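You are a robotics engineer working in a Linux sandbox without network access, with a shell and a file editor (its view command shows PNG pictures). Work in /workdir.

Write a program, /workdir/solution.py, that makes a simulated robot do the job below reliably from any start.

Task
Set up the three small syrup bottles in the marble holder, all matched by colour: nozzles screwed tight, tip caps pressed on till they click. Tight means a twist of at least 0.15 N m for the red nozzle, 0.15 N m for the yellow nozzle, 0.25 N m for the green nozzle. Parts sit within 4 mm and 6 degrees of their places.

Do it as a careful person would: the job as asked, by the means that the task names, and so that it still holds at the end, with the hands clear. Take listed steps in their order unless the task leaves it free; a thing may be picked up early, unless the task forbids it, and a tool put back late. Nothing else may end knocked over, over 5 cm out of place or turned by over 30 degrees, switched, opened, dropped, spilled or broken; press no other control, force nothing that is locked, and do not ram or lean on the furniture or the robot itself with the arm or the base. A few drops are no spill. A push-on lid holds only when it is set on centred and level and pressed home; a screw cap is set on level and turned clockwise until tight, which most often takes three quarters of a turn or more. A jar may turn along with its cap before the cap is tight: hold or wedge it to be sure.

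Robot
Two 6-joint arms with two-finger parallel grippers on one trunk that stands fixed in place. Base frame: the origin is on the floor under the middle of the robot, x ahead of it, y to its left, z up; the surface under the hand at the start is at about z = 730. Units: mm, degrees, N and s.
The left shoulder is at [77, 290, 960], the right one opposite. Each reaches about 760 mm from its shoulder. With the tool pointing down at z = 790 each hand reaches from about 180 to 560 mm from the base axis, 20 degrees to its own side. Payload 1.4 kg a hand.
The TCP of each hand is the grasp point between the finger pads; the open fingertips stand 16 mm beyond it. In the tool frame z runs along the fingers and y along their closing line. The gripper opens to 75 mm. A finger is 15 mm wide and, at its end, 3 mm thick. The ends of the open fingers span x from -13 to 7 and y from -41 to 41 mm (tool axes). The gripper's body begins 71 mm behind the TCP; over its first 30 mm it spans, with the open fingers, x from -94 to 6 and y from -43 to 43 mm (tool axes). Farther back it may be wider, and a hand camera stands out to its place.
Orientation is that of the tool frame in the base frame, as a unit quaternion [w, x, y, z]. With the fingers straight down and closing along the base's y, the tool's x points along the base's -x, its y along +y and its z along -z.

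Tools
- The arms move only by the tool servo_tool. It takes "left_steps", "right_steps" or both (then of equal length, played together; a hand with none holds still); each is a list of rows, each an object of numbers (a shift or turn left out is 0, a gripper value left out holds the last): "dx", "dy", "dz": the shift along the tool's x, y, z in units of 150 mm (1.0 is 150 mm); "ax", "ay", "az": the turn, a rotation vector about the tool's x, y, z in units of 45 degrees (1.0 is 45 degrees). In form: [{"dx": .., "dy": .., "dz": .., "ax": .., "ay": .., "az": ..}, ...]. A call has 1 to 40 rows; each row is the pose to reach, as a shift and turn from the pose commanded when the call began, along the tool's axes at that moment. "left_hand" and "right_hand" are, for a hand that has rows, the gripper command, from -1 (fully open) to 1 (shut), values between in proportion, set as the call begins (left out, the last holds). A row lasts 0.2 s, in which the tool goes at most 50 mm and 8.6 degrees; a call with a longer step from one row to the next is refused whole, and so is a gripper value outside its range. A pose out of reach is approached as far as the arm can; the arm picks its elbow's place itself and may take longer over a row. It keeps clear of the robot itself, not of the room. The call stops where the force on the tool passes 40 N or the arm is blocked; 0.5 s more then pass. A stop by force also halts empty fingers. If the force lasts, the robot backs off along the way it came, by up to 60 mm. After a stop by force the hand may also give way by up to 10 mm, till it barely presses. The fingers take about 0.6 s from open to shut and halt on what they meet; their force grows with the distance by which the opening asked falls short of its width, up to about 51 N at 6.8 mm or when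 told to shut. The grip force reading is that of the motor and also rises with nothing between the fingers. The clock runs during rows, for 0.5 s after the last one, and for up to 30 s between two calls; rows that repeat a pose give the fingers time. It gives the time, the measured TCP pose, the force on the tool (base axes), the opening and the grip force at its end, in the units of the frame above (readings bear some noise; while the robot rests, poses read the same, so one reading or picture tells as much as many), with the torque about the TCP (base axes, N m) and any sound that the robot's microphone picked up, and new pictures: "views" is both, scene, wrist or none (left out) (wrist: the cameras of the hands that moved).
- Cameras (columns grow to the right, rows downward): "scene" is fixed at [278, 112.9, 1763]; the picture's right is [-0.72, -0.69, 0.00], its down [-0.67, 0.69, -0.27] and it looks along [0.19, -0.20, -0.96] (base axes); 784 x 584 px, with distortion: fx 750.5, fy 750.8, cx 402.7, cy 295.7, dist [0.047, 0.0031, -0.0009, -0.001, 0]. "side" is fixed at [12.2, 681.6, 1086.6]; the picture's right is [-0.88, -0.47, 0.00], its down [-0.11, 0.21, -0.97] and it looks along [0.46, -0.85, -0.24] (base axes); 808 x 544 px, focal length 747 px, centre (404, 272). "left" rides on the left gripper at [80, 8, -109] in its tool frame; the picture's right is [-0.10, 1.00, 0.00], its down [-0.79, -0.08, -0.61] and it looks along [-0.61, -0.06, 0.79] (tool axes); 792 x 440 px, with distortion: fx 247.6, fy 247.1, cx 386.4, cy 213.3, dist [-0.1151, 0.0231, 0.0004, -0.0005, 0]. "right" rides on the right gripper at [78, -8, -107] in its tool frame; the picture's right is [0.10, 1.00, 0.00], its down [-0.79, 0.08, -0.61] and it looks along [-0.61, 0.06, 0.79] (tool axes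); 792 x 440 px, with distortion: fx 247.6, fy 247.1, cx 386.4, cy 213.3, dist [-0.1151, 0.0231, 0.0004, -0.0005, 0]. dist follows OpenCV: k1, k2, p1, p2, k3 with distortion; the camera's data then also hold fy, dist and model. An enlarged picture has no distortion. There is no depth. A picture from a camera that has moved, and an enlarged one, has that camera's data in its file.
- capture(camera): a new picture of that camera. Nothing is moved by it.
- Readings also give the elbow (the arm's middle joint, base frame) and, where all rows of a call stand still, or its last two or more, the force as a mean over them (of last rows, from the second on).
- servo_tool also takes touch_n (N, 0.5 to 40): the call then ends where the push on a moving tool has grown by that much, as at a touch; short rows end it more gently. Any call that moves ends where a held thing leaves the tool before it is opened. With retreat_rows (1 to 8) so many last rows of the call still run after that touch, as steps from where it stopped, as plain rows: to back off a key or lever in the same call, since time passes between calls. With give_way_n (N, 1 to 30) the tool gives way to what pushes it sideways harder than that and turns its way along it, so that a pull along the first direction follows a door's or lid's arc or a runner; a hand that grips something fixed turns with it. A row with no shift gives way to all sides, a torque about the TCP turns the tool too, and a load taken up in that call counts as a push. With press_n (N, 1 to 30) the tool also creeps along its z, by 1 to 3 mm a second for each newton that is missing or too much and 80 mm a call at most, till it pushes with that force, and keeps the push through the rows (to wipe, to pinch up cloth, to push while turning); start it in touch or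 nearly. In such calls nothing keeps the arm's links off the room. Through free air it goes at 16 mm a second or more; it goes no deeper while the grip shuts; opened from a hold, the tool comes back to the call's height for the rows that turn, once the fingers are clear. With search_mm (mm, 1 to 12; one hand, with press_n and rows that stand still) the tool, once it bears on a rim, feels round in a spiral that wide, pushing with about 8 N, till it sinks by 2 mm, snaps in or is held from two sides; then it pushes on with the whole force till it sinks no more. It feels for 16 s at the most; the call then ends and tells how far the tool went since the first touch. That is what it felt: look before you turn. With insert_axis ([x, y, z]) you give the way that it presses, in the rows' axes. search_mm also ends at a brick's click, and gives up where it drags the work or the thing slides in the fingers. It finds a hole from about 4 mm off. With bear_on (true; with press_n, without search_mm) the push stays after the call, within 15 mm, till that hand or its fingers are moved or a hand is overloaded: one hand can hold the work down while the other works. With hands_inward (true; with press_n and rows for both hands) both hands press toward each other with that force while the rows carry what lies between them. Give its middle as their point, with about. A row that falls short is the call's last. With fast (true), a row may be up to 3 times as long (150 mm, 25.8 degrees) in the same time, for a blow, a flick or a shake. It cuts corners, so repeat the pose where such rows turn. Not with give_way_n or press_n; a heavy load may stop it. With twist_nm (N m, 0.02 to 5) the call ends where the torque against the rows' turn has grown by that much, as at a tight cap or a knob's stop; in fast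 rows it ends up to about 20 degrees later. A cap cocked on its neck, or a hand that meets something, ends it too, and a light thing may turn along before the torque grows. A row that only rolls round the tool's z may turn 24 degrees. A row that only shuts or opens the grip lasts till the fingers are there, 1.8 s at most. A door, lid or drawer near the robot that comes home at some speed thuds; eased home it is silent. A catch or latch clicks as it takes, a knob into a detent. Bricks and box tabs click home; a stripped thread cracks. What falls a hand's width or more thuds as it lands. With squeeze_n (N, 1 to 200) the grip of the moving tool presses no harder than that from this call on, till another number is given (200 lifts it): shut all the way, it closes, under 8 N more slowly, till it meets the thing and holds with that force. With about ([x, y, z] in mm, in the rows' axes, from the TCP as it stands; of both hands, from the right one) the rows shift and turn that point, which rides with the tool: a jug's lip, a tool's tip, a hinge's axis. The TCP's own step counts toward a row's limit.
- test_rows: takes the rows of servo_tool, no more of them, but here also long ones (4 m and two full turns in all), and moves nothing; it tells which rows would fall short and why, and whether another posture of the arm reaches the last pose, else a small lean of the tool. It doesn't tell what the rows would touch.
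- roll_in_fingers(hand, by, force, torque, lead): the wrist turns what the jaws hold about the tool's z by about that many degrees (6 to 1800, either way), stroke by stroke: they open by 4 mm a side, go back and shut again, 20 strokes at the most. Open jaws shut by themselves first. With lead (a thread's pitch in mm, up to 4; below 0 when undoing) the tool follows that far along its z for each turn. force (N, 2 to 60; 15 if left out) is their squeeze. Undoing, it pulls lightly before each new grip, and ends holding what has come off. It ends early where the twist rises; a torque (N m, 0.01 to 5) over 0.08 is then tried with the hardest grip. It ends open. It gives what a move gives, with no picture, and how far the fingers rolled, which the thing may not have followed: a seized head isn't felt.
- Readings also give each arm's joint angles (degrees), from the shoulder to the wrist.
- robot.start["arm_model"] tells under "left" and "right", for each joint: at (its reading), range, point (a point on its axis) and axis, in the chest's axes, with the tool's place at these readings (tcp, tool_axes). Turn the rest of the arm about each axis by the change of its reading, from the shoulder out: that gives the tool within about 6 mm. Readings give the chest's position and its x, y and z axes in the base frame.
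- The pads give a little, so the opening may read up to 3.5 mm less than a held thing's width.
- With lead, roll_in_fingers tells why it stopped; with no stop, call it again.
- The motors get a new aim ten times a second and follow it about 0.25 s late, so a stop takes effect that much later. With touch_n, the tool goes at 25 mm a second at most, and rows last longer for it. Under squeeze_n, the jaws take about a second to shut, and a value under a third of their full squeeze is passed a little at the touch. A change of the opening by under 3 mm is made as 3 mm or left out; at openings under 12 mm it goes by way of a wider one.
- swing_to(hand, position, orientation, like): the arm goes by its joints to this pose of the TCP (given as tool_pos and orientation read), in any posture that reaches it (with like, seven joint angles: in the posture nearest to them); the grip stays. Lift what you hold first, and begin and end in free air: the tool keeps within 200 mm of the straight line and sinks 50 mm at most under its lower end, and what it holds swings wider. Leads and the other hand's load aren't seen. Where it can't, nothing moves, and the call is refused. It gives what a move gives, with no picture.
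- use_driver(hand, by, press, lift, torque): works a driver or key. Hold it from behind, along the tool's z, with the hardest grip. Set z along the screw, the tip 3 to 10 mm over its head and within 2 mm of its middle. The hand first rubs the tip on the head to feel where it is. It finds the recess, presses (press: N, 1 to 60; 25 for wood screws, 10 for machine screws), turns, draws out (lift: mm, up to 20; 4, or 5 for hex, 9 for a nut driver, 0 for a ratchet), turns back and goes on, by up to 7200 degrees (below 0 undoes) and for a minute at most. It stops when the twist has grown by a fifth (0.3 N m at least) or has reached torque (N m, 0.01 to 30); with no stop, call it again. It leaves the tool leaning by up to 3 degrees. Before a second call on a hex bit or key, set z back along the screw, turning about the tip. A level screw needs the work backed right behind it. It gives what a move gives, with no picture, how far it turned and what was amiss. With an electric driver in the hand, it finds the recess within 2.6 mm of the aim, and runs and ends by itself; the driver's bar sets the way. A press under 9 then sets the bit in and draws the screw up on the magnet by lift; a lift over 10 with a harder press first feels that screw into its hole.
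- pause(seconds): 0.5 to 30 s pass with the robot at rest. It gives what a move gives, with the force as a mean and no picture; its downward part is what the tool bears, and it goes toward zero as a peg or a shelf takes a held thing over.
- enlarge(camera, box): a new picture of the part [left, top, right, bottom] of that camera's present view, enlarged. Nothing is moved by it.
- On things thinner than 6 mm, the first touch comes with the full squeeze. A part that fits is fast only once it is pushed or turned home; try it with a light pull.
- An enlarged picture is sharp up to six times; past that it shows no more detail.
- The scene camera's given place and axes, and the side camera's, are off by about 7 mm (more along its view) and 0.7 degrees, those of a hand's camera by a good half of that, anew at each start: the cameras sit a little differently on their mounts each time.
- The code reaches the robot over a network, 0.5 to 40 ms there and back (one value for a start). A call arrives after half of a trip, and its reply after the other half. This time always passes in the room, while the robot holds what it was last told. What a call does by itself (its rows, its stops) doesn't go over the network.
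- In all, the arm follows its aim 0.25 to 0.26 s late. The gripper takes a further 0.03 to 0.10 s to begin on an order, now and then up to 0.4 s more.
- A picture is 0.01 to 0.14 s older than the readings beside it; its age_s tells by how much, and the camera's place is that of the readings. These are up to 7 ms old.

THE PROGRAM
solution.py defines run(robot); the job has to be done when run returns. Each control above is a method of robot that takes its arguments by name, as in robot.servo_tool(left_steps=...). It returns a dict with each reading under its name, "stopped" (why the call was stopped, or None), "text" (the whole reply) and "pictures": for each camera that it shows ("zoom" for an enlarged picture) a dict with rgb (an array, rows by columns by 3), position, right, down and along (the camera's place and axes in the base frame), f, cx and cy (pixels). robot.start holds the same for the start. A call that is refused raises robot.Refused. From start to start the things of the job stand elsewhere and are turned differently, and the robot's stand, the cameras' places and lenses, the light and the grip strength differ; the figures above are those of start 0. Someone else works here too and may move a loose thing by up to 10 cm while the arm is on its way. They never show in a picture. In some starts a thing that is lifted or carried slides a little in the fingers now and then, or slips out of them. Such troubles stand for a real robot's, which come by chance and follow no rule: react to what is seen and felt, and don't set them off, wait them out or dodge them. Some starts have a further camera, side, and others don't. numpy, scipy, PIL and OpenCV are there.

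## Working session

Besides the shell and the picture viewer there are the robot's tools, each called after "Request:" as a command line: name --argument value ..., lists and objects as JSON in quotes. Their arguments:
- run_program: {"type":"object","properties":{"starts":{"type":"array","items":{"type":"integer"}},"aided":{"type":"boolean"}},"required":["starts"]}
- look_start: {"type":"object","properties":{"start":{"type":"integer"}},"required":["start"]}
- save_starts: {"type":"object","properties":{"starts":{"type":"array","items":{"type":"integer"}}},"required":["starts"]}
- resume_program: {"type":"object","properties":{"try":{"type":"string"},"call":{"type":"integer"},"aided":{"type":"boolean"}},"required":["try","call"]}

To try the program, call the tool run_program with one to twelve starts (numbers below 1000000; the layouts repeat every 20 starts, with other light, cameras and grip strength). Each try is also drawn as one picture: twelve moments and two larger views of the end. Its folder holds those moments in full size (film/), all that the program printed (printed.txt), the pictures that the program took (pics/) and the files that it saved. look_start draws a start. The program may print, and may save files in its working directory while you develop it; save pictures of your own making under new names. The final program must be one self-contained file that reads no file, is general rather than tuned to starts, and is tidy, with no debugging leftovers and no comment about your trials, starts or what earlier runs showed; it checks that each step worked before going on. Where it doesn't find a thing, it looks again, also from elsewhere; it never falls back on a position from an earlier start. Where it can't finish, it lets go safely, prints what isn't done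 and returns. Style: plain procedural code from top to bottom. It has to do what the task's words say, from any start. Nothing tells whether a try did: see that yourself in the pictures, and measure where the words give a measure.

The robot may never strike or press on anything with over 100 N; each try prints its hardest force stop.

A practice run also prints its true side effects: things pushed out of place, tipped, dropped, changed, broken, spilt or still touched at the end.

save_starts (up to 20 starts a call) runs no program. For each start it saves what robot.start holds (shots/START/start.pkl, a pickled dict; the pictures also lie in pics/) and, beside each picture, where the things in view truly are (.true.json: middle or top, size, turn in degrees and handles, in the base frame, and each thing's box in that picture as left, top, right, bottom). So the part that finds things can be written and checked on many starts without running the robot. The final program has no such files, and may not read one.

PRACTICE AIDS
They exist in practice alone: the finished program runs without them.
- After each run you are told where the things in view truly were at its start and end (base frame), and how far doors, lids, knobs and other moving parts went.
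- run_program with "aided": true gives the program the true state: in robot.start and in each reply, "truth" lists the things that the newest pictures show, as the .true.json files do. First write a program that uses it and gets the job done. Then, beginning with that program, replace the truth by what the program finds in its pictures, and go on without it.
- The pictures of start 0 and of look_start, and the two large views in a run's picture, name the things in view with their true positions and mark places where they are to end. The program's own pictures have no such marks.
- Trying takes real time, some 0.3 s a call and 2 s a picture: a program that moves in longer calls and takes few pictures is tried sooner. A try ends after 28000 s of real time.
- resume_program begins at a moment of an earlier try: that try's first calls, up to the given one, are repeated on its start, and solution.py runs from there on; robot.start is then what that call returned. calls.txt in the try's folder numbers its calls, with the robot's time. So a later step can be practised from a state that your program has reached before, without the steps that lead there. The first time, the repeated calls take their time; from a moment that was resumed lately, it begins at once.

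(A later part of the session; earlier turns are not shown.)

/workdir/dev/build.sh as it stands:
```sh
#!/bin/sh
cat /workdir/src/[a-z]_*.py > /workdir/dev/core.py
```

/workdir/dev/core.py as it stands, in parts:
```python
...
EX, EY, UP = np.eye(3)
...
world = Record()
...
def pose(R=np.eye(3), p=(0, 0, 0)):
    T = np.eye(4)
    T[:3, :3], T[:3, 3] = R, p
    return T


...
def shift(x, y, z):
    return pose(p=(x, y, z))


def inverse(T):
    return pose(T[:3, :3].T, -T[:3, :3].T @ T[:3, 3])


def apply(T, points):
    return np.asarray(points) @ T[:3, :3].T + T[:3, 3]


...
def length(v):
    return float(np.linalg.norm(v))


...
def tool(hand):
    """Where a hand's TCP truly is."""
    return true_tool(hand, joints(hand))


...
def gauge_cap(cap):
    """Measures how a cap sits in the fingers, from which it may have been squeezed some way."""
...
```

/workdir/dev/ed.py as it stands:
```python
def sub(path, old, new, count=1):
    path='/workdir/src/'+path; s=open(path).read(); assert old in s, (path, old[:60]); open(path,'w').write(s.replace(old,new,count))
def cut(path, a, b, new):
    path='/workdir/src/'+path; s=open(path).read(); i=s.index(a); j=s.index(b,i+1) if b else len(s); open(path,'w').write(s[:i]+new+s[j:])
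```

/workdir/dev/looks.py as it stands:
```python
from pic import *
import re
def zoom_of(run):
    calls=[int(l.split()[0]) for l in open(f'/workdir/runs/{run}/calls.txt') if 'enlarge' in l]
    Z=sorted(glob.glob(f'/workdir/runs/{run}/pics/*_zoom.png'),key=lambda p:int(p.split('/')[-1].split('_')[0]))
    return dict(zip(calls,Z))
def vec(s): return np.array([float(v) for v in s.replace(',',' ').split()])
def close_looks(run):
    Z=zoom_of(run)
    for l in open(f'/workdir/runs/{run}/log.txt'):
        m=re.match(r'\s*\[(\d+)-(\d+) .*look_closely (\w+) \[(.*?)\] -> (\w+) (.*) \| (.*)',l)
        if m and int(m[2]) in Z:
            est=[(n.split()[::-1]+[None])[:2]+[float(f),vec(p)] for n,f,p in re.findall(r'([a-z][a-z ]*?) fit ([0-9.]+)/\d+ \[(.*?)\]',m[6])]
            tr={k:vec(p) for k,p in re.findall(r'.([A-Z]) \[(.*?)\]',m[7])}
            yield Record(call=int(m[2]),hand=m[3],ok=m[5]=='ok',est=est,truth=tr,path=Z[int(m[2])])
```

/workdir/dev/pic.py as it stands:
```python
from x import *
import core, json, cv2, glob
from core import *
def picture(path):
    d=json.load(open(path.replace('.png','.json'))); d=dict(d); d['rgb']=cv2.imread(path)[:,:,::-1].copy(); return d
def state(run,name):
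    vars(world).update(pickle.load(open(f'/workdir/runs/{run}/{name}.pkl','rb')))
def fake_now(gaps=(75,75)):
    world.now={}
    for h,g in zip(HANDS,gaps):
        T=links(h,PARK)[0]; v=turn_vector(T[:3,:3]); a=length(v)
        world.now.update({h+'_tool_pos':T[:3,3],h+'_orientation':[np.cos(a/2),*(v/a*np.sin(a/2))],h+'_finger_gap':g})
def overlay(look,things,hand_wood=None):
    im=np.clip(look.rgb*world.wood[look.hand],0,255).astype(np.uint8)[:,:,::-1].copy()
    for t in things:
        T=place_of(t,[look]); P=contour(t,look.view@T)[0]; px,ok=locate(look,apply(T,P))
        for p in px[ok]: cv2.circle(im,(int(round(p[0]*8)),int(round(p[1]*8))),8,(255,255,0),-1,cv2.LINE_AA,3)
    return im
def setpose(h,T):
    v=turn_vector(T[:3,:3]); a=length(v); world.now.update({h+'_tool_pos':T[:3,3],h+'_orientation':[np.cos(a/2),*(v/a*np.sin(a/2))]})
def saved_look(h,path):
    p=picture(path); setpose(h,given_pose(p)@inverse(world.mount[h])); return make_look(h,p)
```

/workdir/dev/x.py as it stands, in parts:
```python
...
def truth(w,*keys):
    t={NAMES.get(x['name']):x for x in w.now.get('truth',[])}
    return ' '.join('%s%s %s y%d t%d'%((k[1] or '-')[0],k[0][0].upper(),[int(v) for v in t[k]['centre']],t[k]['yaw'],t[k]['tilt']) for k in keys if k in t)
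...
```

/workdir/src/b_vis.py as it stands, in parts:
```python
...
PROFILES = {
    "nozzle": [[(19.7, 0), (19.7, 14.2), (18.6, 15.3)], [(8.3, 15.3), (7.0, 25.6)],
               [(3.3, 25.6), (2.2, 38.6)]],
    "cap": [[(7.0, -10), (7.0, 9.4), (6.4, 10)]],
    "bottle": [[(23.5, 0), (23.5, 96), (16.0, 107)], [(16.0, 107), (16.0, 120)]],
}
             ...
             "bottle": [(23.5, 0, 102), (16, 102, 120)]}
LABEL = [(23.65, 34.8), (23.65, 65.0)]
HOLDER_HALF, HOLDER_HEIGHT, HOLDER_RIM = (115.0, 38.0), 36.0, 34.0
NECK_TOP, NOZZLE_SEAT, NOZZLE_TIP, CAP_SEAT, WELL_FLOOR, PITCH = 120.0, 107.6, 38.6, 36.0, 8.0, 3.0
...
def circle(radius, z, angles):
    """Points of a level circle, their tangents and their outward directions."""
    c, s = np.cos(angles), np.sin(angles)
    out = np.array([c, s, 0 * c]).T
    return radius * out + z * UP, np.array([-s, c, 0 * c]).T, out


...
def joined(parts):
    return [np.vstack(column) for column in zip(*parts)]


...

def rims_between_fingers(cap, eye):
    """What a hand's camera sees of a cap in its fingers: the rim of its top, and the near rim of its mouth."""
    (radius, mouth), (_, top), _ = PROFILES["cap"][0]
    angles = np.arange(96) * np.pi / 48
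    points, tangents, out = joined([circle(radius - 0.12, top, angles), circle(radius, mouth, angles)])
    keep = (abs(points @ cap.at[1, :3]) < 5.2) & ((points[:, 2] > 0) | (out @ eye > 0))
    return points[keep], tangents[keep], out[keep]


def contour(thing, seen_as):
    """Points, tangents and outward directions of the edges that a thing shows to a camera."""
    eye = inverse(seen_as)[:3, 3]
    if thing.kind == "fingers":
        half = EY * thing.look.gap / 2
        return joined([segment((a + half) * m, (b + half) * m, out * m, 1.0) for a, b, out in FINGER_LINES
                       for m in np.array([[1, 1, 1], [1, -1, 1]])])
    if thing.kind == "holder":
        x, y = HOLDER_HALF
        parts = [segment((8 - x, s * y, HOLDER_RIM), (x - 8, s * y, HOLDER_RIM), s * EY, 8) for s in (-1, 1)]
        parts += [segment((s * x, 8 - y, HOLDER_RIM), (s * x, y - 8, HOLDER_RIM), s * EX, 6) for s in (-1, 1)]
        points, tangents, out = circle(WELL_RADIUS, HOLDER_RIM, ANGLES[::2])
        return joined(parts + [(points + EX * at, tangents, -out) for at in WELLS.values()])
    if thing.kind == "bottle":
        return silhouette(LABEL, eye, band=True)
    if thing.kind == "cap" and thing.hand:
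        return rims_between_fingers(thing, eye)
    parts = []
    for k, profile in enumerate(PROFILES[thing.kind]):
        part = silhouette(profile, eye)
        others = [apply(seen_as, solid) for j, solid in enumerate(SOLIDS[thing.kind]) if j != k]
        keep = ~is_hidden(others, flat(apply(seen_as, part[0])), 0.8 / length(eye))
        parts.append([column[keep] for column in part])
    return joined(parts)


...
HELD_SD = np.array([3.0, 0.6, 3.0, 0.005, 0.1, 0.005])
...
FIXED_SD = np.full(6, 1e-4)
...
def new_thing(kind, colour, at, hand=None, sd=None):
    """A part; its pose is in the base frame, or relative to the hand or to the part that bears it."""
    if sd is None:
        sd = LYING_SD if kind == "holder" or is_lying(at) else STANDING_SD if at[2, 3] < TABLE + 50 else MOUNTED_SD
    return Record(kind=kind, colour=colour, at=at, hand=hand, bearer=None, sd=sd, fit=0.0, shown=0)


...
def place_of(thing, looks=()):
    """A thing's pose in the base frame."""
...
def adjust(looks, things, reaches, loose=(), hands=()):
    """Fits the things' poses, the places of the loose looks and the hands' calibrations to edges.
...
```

View /workdir/dev/v.png

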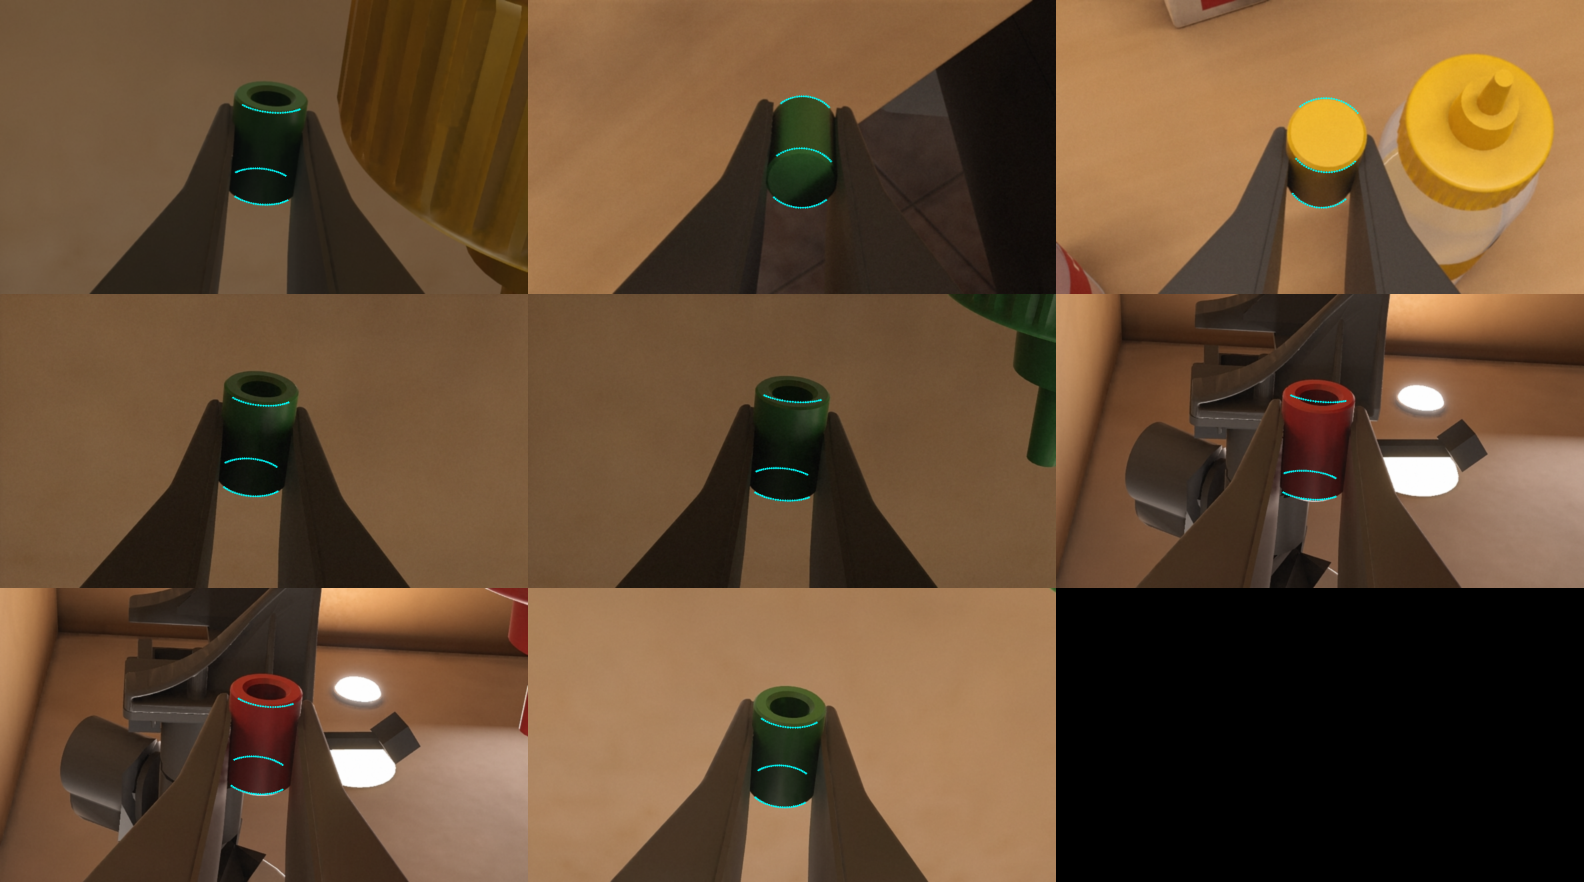

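```bash
cd /workdir/dev && python - <<'E'
from ed import *
cut('b_vis.py','def rims_between_fingers','def contour','''def rims_between_fingers(cap, eye):
    """What a hand's camera sees of a cap in its fingers: the rim of the end that faces it, and the other's near arc."""
    (radius, mouth), (_, top), _ = PROFILES["cap"][0]
    angles = np.arange(96) * np.pi / 48
    points, tangents, out = joined([circle(radius - 0.12, top, angles), circle(radius, mouth, angles)])
    keep = (abs(points @ cap.at[1, :3]) < 5.2) & ((points[:, 2] * (eye[2] - points[:, 2]) > 0) | (out @ eye > 0))
    return points[keep], tangents[keep], out[keep]


''')
E
sh build.sh; timeout 200 python t31.py | grep "z -8"; cat > t32.py <<'E'
from looks import *
ims=[]
for s in (0,1,4,8):
    run='026_start%d'%s; state(run,'c1'); H0=world.things['holder',None].at
    for L in close_looks(run):
        if len(L.est)==3:
            fake_now((38,38)); look=saved_look(L.hand,L.path); col=L.est[0][1]
            n=new_thing('nozzle',col,inverse(look.tool)@shift(*L.est[0][3]),L.hand,HELD_SD); b=new_thing('bottle',col,shift(0,0,-NOZZLE_SEAT),sd=FIXED_SD); b.bearer=n
            c=new_thing('cap',col,shift(0,0,CAP_SEAT),sd=FIXED_SD); c.bearer=n
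            h=new_thing('holder',None,pose(H0[:3,:3],L.est[2][3])); world.things={('nozzle',col):n,('bottle',col):b,('holder',None):h,('cap',col):c}
            adjust([look],[n,b,h],(4,2,1.2,1.2))
            B=apply(place_of(b,[look]),UP*60); e=(B-h.at[:3,3]-18*UP)-(L.truth['B']-L.truth['H']) if 'B' in L.truth and 'H' in L.truth else None
            print(s,L.call,L.hand[0],col,' '.join('%.2f/%d'%(t.fit,t.shown) for t in (n,b,h)),'logged',[x[2] for x in L.est],'err',e)
            if h.fit<0.55 or b.fit<0.3: ims.append(cv2.resize(overlay(look,[n,b,h]),(792,440)))
ims=ims[:4]
while len(ims)%2: ims.append(ims[0]*0)
cv2.imwrite('v.png',np.vstack([np.hstack(ims[k:k+2]) for k in range(0,len(ims),2)]))
E
timeout 200 python t32.py
```

```text
0 638 r g q7 9 tool z -85 fit 0.66 0.68 in hand [1.7 1.  9.5] err ahead -1.8 side -0.0 up 0.6
4 1228 r g q7 10 tool z -86 fit 0.70 0.65 in hand [ 2.3 -1.1  8.9] err ahead -1.6 side -0.3 up 0.5
4 1243 r g q7 12 tool z -84 fit 0.71 0.67 in hand [ 3.5 -1.1  7.3] err ahead -0.8 side -0.4 up -0.4
8 197 r r q7 -4 tool z -85 fit 0.71 0.67 in hand [ 0.1 -1.   9.6] err ahead -2.6 side -0.0 up 1.1
8 213 r r q7 -4 tool z -85 fit 0.71 0.72 in hand [ 0.1 -1.   9.6] err ahead -2.9 side -0.0 up 0.9
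8 926 r g q7 4 tool z -89 fit 0.67 0.67 in hand [ 0.5 -0.9  6.2] err ahead -1.9 side -0.3 up 0.6
0 674 l green 0.72/25 0.64/72 0.76/54 logged [0.72, 0.64, 0.76] err [-0.17  0.16  0.46]
1 216 r green 0.75/20 0.39/64 0.79/70 logged [0.65, 0.42, 0.79] err [-0.11 -0.32 -4.65]
1 568 r yellow 1.00/30 0.00/0 0.35/85 logged [1.0, 0.0, 0.81] err [ 1.09 -1.41  3.29]
1 812 r red 0.60/25 0.75/72 0.59/71 logged [0.75, 0.81, 0.73] err [-0.29 -0.56  0.28]
1 839 r yellow 0.74/23 0.79/72 0.38/117 logged [0.74, 0.79, 0.67] err [-1.78  0.08  3.93]
4 390 l yellow 0.75/24 0.86/72 0.58/106 logged [0.72, 0.85, 0.47] err [-1.49  1.53  2.13]
4 906 l red 0.68/25 0.85/72 0.32/92 logged [0.68, 0.85, 0.34] err [0.21 0.68 2.51]
4 962 l red 0.69/26 0.79/72 0.43/109 logged [0.68, 0.83, 0.58] err [-0.74 -1.59  1.89]
4 971 l red 0.70/27 0.82/72 0.53/99 logged [0.7, 0.82, 0.63] err [ 1.19 -0.14  0.2 ]
4 1296 l yellow 0.77/26 0.83/72 0.42/95 logged [0.77, 0.83, 0.53] err [-1.08  0.52  1.87]
4 1318 l green 0.75/32 0.68/72 0.40/70 logged [0.75, 0.68, 0.82] err [-0.83  0.27  0.83]
8 252 r red 1.00/22 0.86/72 0.65/14 logged [1.0, 0.86, 0.65] err [-1.8  -1.92  2.  ]
8 463 l yellow 0.96/24 0.78/72 0.11/46 logged [0.96, 0.78, 0.36] err [ 3.45 -6.09  3.3 ]
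8 724 r yellow 1.00/20 0.46/68 0.56/96 logged [1.0, 0.46, 0.7] err [-0.6  -1.02  1.92]
8 967 l green 0.90/20 0.65/72 0.71/38 logged [0.85, 0.64, 0.71] err [-0.88 -0.59  1.79]Traceback (most recent call last):
  File "/workdir/dev/t31.py", line 17, in <module>
    cv2.imwrite('v.png',np.vstack([np.hstack(ims[k:k+3]) for k in range(0,len(ims),3)]))
                        ~~~~~~~~~^^^^^^^^^^^^^^^^^^^^^^^^^^^^^^^^^^^^^^^^^^^^^^^^^^^^^^
    return _nx.concatenate(arrs, 0, dtype=dtype, casting=casting)
           ~~~~~~~~~~~~~~~^^^^^^^^^^^^^^^^^^^^^^^^^^^^^^^^^^^^^^^
ValueError: need at least one array to concatenate
```

View /workdir/dev/v.png

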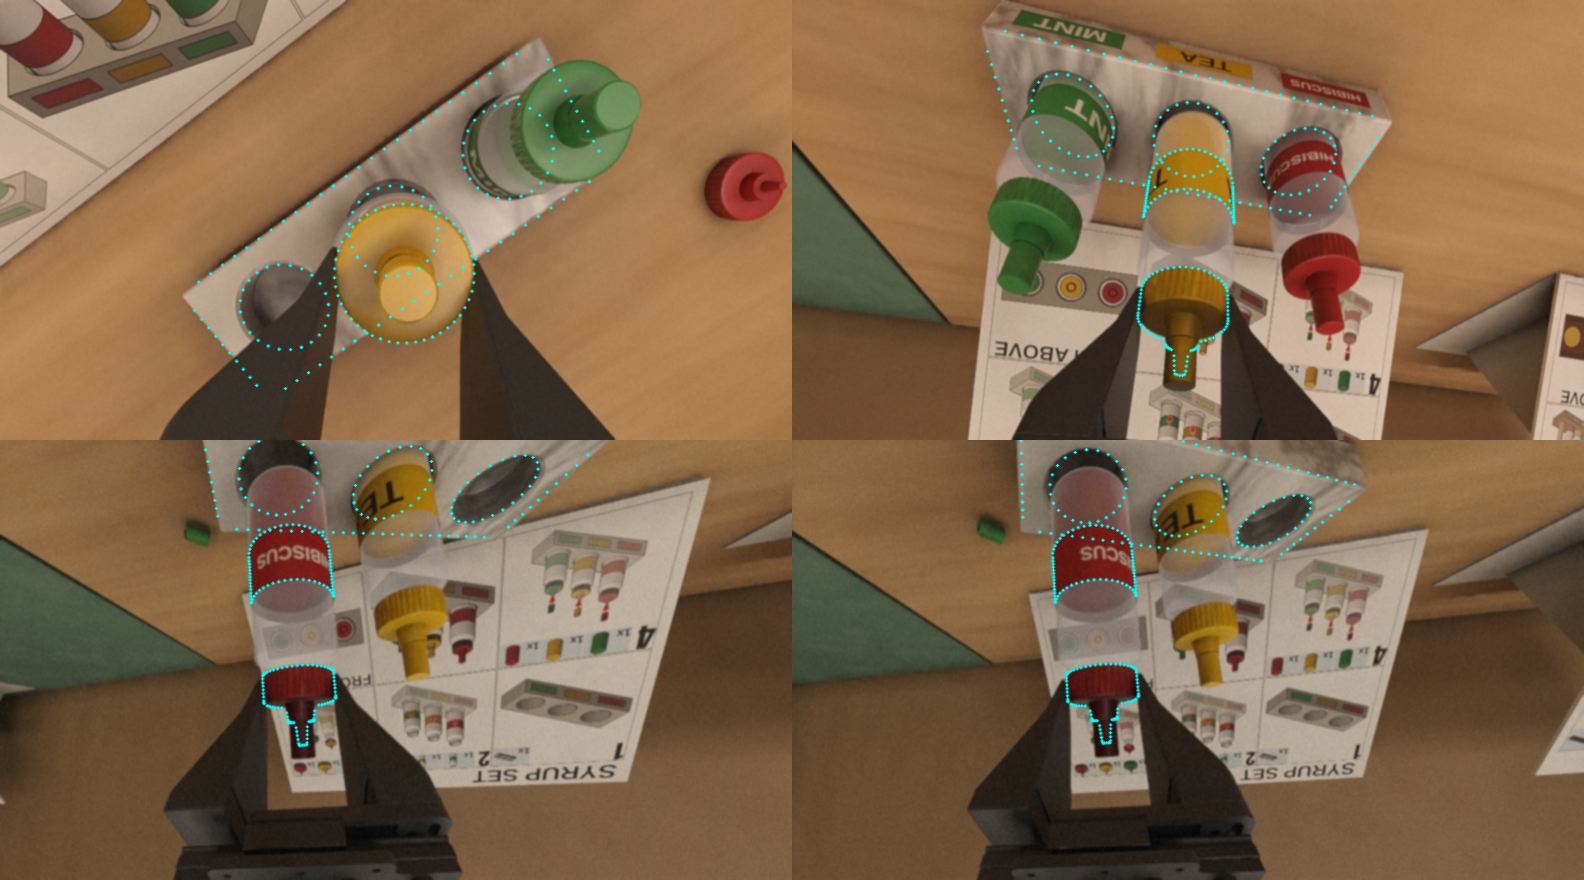

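```bash
cd /workdir/dev && cat > t33.py <<'E'
from looks import *
D=[]
for s in (0,1,4,8):
    run='026_start%d'%s; state(run,'c1'); Z=zoom_of(run); txt=open(f'../runs/{run}/log.txt').read()
    H={L.call:L for L in close_looks(run)}
    for m in re.finditer(r'\*\[(\d+)\] sighted fit ([0-9.]+) q7 (\S+) (\w+) cap \[(.*?)\] tilt (\S+).*?N \[(.*?)\].*?C \[(.*?)\]',txt):
        c=int(m[1]); L=H[c]; fake_now((12.5,12.5)); look=saved_look(L.hand,Z[c-1])
        cap=new_thing('cap',m[4],inverse(look.tool)@shift(*vec(m[5])),L.hand,HELD_SD); world.things={('cap',m[4]):cap}
        look2=saved_look(L.hand,Z[c]); n=new_thing('nozzle',m[4],shift(*L.est[0][3]),sd=MOUNTED_SD); world.things['nozzle',m[4]]=n
        adjust([look2],[n],(4,2,1.2,1.2))
        D.append((dict(vars(world)),dict(world.now),look,look2,cap.at.copy(),cap,n,vec(m[8])-vec(m[7])+19.3*UP))
ims=[cv2.resize(overlay(d[3],[d[6]]),(528,294)) for d in D if (vars(world).update(d[0]) or d[2].tool[2,0]<-0.5)]
cv2.imwrite('v.png',np.vstack([np.hstack(ims[k:k+3]) for k in (0,3)]))
for rm,zm,rt,zt in ((7,-10,6.88,9.4),(6.85,-9.7,6.88,9.4),(6.8,-9.6,6.8,9.5),(6.7,-9.7,6.8,9.6),(6.9,-9.5,6.88,9.4)):
    def rims(cap,eye):
        angles = np.arange(96) * np.pi / 48
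        points, tangents, out = joined([circle(rt, zt, angles), circle(rm, zm, angles)])
        keep = (abs(points @ cap.at[1, :3]) < 5.2) & ((points[:, 2] * (eye[2] - points[:, 2]) > 0) | (out @ eye > 0))
        return points[keep], tangents[keep], out[keep]
    core.rims_between_fingers=rims; R={-1:[],0:[],1:[]}
    for w,now,look,look2,at,cap,n,tr in D:
        vars(world).update(w); world.now=now; cap.at=at; core.zoom_on=lambda *a:look; gauge_cap(cap)
        C=look2.tool@cap.at; e=C[:3,3]-n.at[:3,3]-tr; ray=C[:3,3]-look2.eye[:3,3]; ray/=length(ray)
        R[int(round(look.tool[2,0]*1.1))].append((e@ray,length(e[:2]),cap.fit,np.degrees(np.arccos(C[2,2]))))
    print(rm,zm,rt,zt,{k:(np.mean(v,0).round(2).tolist(),np.std(v,0)[0].round(2)) for k,v in R.items()})
E
timeout 300 python t33.py
```

```text
7 -10 6.88 9.4 {-1: ([1.93, 1.95, 0.69, 1.27], np.float64(0.82)), 0: ([0.22, 1.08, 0.92, 0.31], np.float64(0.0)), 1: ([1.35, 0.95, 0.95, 0.95], np.float64(0.62))}
6.85 -9.7 6.88 9.4 {-1: ([0.02, 0.67, 0.69, 1.18], np.float64(0.7)), 0: ([-0.81, 1.34, 0.92, 0.43], np.float64(0.0)), 1: ([0.75, 0.74, 0.94, 0.98], np.float64(0.54))}
6.8 -9.6 6.8 9.5 {-1: ([-0.46, 0.6, 0.69, 1.1], np.float64(0.7)), 0: ([-1.76, 1.73, 0.93, 0.11], np.float64(0.0)), 1: ([-0.41, 0.63, 0.94, 0.93], np.float64(0.59))}
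6.7 -9.7 6.8 9.6 {-1: ([0.3, 0.81, 0.7, 1.28], np.float64(0.7)), 0: ([-1.69, 1.74, 0.93, 0.12], np.float64(0.0)), 1: ([-0.41, 0.63, 0.94, 0.94], np.float64(0.59))}
6.9 -9.5 6.88 9.4 {-1: ([-0.9, 0.64, 0.69, 1.25], np.float64(0.67)), 0: ([-0.98, 1.41, 0.92, 0.55], np.float64(0.0)), 1: ([0.73, 0.73, 0.94, 1.0], np.float64(0.56))}
```

View /workdir/dev/v.png

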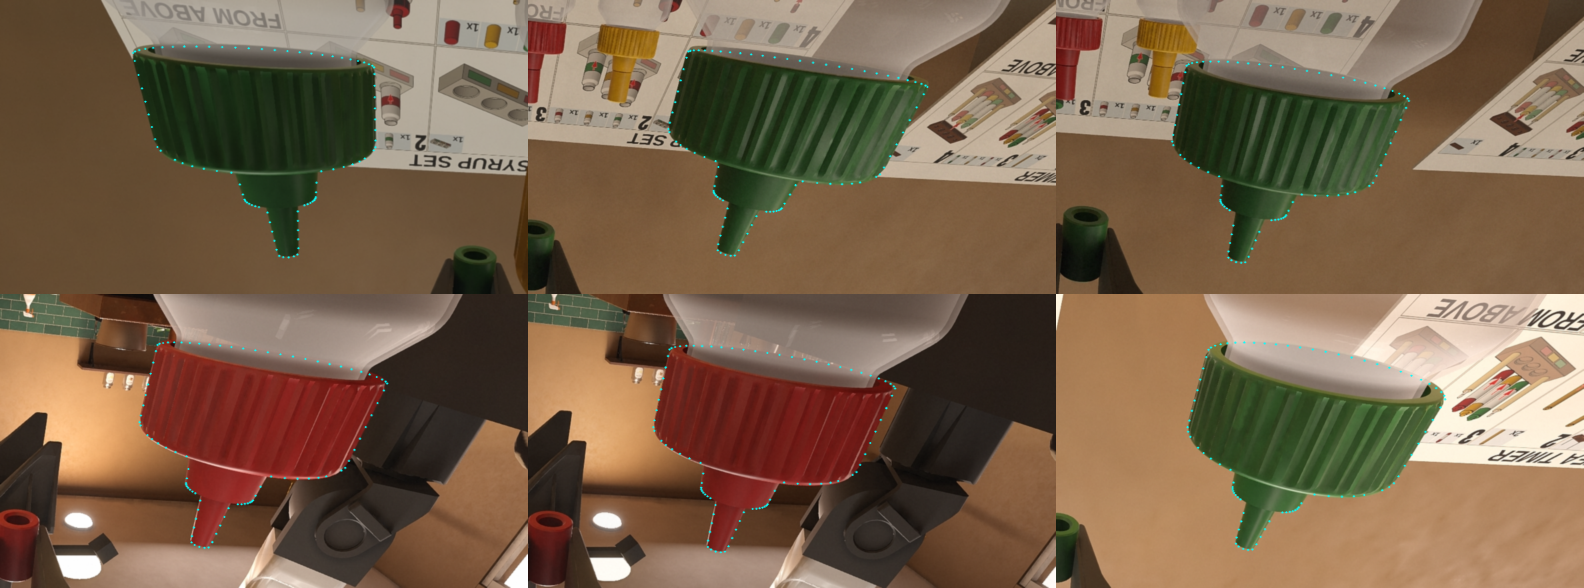

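```bash
cd /workdir/dev && python - <<'E'
from ed import *
sub('b_vis.py','''    (radius, mouth), (_, top), _ = PROFILES["cap"][0]
    angles = np.arange(96) * np.pi / 48
    points, tangents, out = joined([circle(radius - 0.12, top, angles), circle(radius, mouth, angles)])
''','''    points, tangents, out = joined([circle(*rim, np.arange(96) * np.pi / 48) for rim in CAP_RIMS])
''')
sub('b_vis.py','''LABEL = [(23.65, 34.8), (23.65, 65.0)]
''','''LABEL, CAP_RIMS = [(23.65, 34.8), (23.65, 65.0)], [(6.85, -9.7), (6.86, 9.43)]
''')
E
sh build.sh; cat > t34.py <<'E'
from looks import *
run='026_start8'; state(run,'c8'); L=[L for L in close_looks(run) if L.call==463][0]
fake_now((38,38)); look=saved_look(L.hand,L.path); h=world.things['holder',None]; n=world.things['nozzle','yellow']; b=world.things['bottle','yellow']
print(n.bearer,n.at[:3,3],b.bearer is n,L.truth)
n.at=inverse(look.tool)@shift(*L.est[0][3]); n.hand=L.hand; n.sd=HELD_SD
a=overlay(look,[n,h]); adjust([look],[n,b,h],(10,5,2.5,1.2,1.2)); print(h.fit,h.shown,h.at[:3,3])
cv2.imwrite('v.png',np.hstack([a,overlay(look,[n,h])]))
E
timeout 60 python t34.py; grep checkpoint ../runs/026_start8/log.txt | head -10 | tr '\n' ' '
```

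```text
None [296.48 100.59 837.02] True {'N': array([477., -29., 902.]), 'B': array([476., -29., 835.]), 'H': array([480., -36., 748.])}
0.5777777777777777 45 [470.73 -42.31 729.45]
checkpoint c1 call 32 checkpoint c2 call 92 checkpoint c3 call 183 checkpoint c4 call 238 checkpoint c5 call 264 checkpoint c6 call 311 checkpoint c7 call 411 checkpoint c8 call 451 checkpoint c9 call 463 checkpoint c10 call 506 
```

View /workdir/dev/v.png

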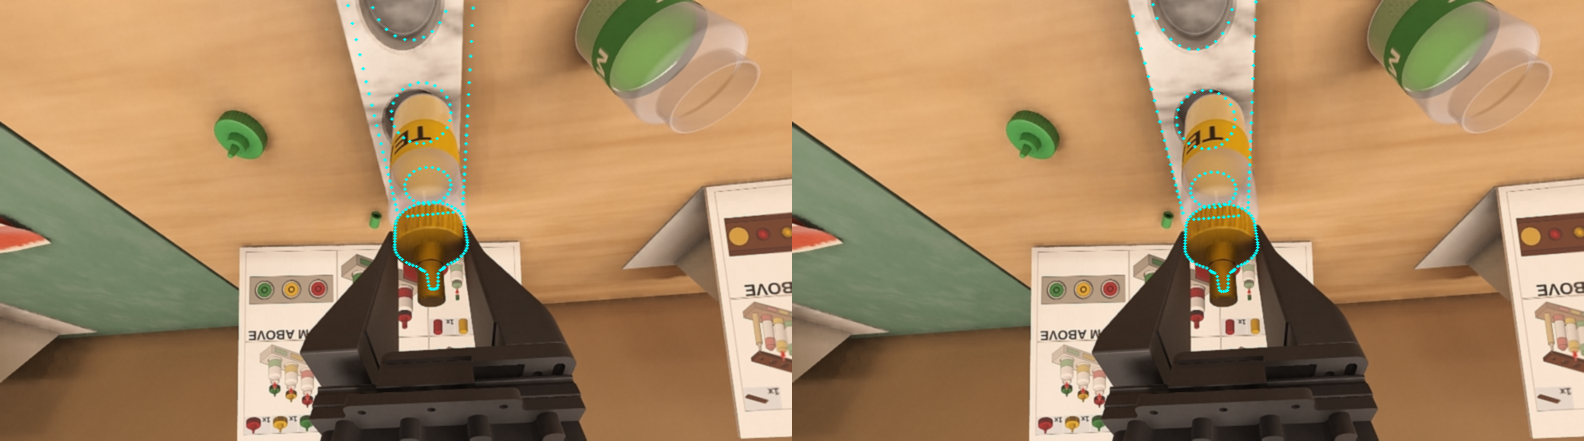

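```bash
cd /workdir; ls; wc -l src/*.py; cat src/f_act.py
```

```text
dev
pics
runs
shots
solution.py
src
src_old1
start0
  172 src/a_kin.py
  630 src/b_vis.py
  122 src/c_move.py
  204 src/d_plan.py
  169 src/e_grip.py
  212 src/f_act.py
  261 src/g_job.py
  153 src/h_run.py
    4 src/z_dev.py
 1927 total
# ---------------------------------------------------------------- looking again

def seek(looks, thing):
    """Seeks a resting part afresh in these pictures, at the height at which it was."""
    if thing.kind == "holder":
        found = detect_holder(looks)
    else:
        found = detect(looks, thing.kind, thing.colour, height_of(thing) * (len(stack_of(thing)) > 1))
    if found is None or found.fit < 0.5:
        return False
    if thing.kind == "holder":
        turned = (found.at[:3, 0] @ thing.at[:3, 0]) + label_evidence(looks, found) < 0
        found.at = found.at @ spin(UP * np.pi * turned)
    thing.at, thing.sd = found.at, found.sd
    return True


def look_around(hand):
    """Checks that the parts near a hand are where they were, and follows those that have been moved."""
    look = take_look(hand)
    for thing in resting_things():
        if thing.bearer is None and length((thing.at - look.eye)[:3, 3]) < 380:
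            twin = new_thing(thing.kind, thing.colour, thing.at, sd=thing.sd)
            adjust([look], [twin], (7, 3, 1.5))
            if twin.shown > 25 and twin.fit < 0.3:
                seek([look], thing)
            elif twin.fit > 0.6 and length((twin.at - thing.at)[:3, 3]) > 5:
                thing.at = twin.at


def look_closely(hand, things):
    """Fits these parts to an enlarged picture, and gives the picture; they have to be about where expected."""
    shapes = [SYRUP[24:] - UP * drop for drop in (0, 32)]
    points = [apply(place_of(thing), np.vstack(shapes if thing.kind == "bottle" else SOLIDS[thing.kind]))
              for thing in things]
    look = zoom_on(hand, np.vstack([np.vstack(points) + step for step in 5 * np.vstack([np.eye(3), -np.eye(3)])]))
    starts = [thing.at for thing in things]
    for reaches in ((4, 2, 1.2, 1.2), (10, 5, 2.5, 1.2, 1.2)) if look else ():
        adjust([look], things, reaches)
        if all(thing.fit > 0.4 for thing in things):
            return look
        for thing, start in zip(things, starts):
            thing.at = start
    raise Trouble(f"the {name_of(min(things, key=lambda thing: thing.fit))} isn't seen where it should be")


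# ---------------------------------------------------------------- taking and putting

SQUEEZE = {"bottle": 35, "nozzle": 40, "cap": 35}


def height_of(thing):
    return place_of(thing)[2, 3] - TABLE


def make_way_for(hand):
    mate = other_hand(hand)
    if abs(joints(mate) - PARK).max() > 15 * DEG:
        park(mate)


def shut_on(hand, thing, squeeze=None):
    """Shuts the fingers on a part between them, and checks that they have it."""
    at = inverse(tool(hand)) @ thing.at
    by_ends = abs(at[1, 2]) > 0.7
    gap = set_gap(hand, 0, squeeze or SQUEEZE[thing.kind])
    if not -4.5 < gap - (20 if by_ends else WIDTH[thing.kind]) < 2.5:
        raise Trouble(f"the {hand} hand shut to {gap} mm on the {name_of(thing)}")
    axis = at[:3, 2] * (EY if by_ends else 1 - EY)
    thing.origin, thing.at = thing.at, pose(turn_onto(at[:3, 2], axis) @ at[:3, :3], at[:3, 3] * (1 - EY))
    thing.hand, thing.sd, thing.gap = hand, HELD_SD, gap


def is_held(thing):
    return abs(gap_of(thing.hand) - thing.gap) < 3


def check_held(thing):
    if not is_held(thing):
        raise Trouble(f"the {name_of(thing)} has slipped out of the {thing.hand} hand")


def let_go(thing, gap=None):
    """Opens the fingers on a part that is borne by something else."""
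    hand, T = thing.hand, place_of(thing)
    relax(hand)
    set_gap(hand, gap or OPENING[thing.kind])
    axis = T[:3, 2] * (1 - UP if is_lying(T) else UP)
    thing.at, thing.hand = pose(turn_onto(T[:3, 2], axis) @ T[:3, :3], T[:3, 3]), None
    thing.sd = LYING_SD if is_lying(T) else STANDING_SD if T[2, 3] < TABLE + 50 else MOUNTED_SD


def withdraw(hand):
    """Draws the open fingers back from a part, as far as the arm can."""
    T = tool(hand)
    way = [T @ shift(0, 0, -back) for back in np.arange(10, STAND_OFF + 1, 10)]
    way = list(takewhile(lambda step: leeway(hand, joints_for(hand, step)) > 1, way))
    if way:
        move(hand, way[-1])


def take(thing, point, upright=True, hands=HANDS, tilts=TILTS):
    """Picks a part up with a grip that can bring it to a point; gives False if there is none."""
    for _ in range(5):
        grip = best_grip(thing, point, upright, hands, tilts)
        if grip is None:
            return False
        hand, planned, world.last_grip = grip.hand, thing.at.copy(), grip.pose
        make_way_for(hand)
        set_gap(hand, OPENING[thing.kind])
        travel(hand, backed_off(grip.pose))
        look_around(hand)
        if length((thing.at - planned)[:3, 3]) > 12 or thing.at[:3, 2] @ planned[:3, 2] < 0.9:
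            continue
        look = look_closely(hand, [thing])
        turned = (thing.at @ inverse(planned))[:3, :3] if is_lying(planned) else np.eye(3)
        if thing.kind == "cap" and hole_evidence([look], thing) < 0:
            thing.at = thing.at @ spin(EY * np.pi)
            if upright:
                continue
        T = pinch(thing.kind, thing.at, heading_of(pose(turned) @ grip.pose), grip.tilt)
        if pose_cost(hand, T, OPENING[thing.kind], stack_of(thing)) == np.inf:
            continue
        move(hand, T @ shift(0, 0, -14))
        if settle(hand, T, 1.2, 3) > 4.5:
            raise Trouble(f"the {hand} hand doesn't get round the {name_of(thing)}")
        shut_on(hand, thing)
        move(hand, shift(0, 0, 10) @ tool(hand))
        check_held(thing)
        return True
    raise Trouble(f"the {name_of(thing)} keeps changing its place")


def place_for(thing, point, up=UP):
    """The best pose in which the hand that holds a part has it at a point."""
    cost, T = best_place(thing.hand, tool(thing.hand), thing, thing.at, point, up)
    if cost == np.inf:
        raise Trouble(f"the {thing.hand} hand can't bring the {name_of(thing)} to its place")
    return T


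def bring(thing, point, rise, up=UP):
    """Carries a held part till it is some way above a point, coming from the best side."""
    travel(thing.hand, shift(0, 0, rise) @ place_for(thing, point, up))
    check_held(thing)


def put_down(thing, spot):
    """Sets a held part on a spot of the table, the same side up as it was taken."""
    hand, up, point = thing.hand, thing.origin[2, :3], np.r_[spot[:2], thing.origin[2, 3]]
    if length(place_of(thing)[:3, 3] - point) > 20:
        bring(thing, point, 10, up)
    T = placing(tool(hand), thing.at, point + 5 * UP, up)
    settle(hand, T, 1.5, 2)
    move(hand, shift(0, 0, -8) @ T, 4)
    let_go(thing)
    thing.at[2, 3] = point[2]
    withdraw(hand)


def move_over(thing, spot):
    if not take(thing, np.r_[spot[:2], thing.at[2, 3]], upright=False):
        raise Trouble(f"the {name_of(thing)} is out of reach")
    put_down(thing, spot)


def handier_spot(thing, point, hands, tilts):
    """A spot to which a part can be moved, and from which it can go on upright to a point."""
    options = [(cost + min(abs(length((spot - foot(hand))[:2]) - 370) for hand in hands) / 8
                + length(spot - thing.at[:3, 3]) / 12, spot) for cost, spot in free_spots([thing])]
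    best_cost, best, tried = np.inf, None, []
    for cost, spot in sorted(options, key=lambda option: option[0]):
        if len(tried) < 8 and cost + 40 < best_cost and all(length(spot - other) > 45 for other in tried):
            tried.append(spot)
            first = best_grip(thing, np.r_[spot[:2], thing.at[2, 3]], upright=False)
            with supposing(thing, first.result if first else thing.at):
                second = first and best_grip(thing, point, True, hands, tilts)
            if second and cost + first.cost + second.cost < best_cost:
                best_cost, best = cost + first.cost + second.cost, spot
    if best is None:
        raise Trouble(f"the {name_of(thing)} can't be taken the right way round")
    return best


def fetch(thing, point, hands=HANDS, tilts=TILTS):
    """Picks a part up so that it can stand at a point; if need be, it is first moved to a handier spot."""
    for _ in range(3):
        if take(thing, point, True, hands, tilts):
            return thing.hand
        move_over(thing, handier_spot(thing, point, hands, tilts))
    raise Trouble(f"the {name_of(thing)} can't be taken the right way round")


def line_up(thing, mouth, point, tolerance=0.7):
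    """Eases a held part down till its mouth, a point on its axis, is at a point.

    The joints stick when they stand, so the part is steered while it sinks.
    """
    hand, at = thing.hand, thing.at @ shift(0, 0, mouth)
    move(hand, placing(tool(hand), at, point + 12 * UP))
    for step in range(14):
        T, wanted = tool(hand), placing(tool(hand), at, point)
        x, y, z = point - (T @ at)[:3, 3]
        if z > -0.5 or lag_of(hand) > 10:
            break
        down = 3 if np.hypot(x, y) < tolerance else min(3, -z / 3) if z < -3.5 or step > 10 else 0
        if length(step_between(T, wanted)[3:]) > 1.2 * DEG and z < -5:
            bear(hand, [shift(0, 0, -z - down) @ wanted])
        else:
            bear(hand, [shift(0.7 * x, 0.7 * y, -down) @ T])
```

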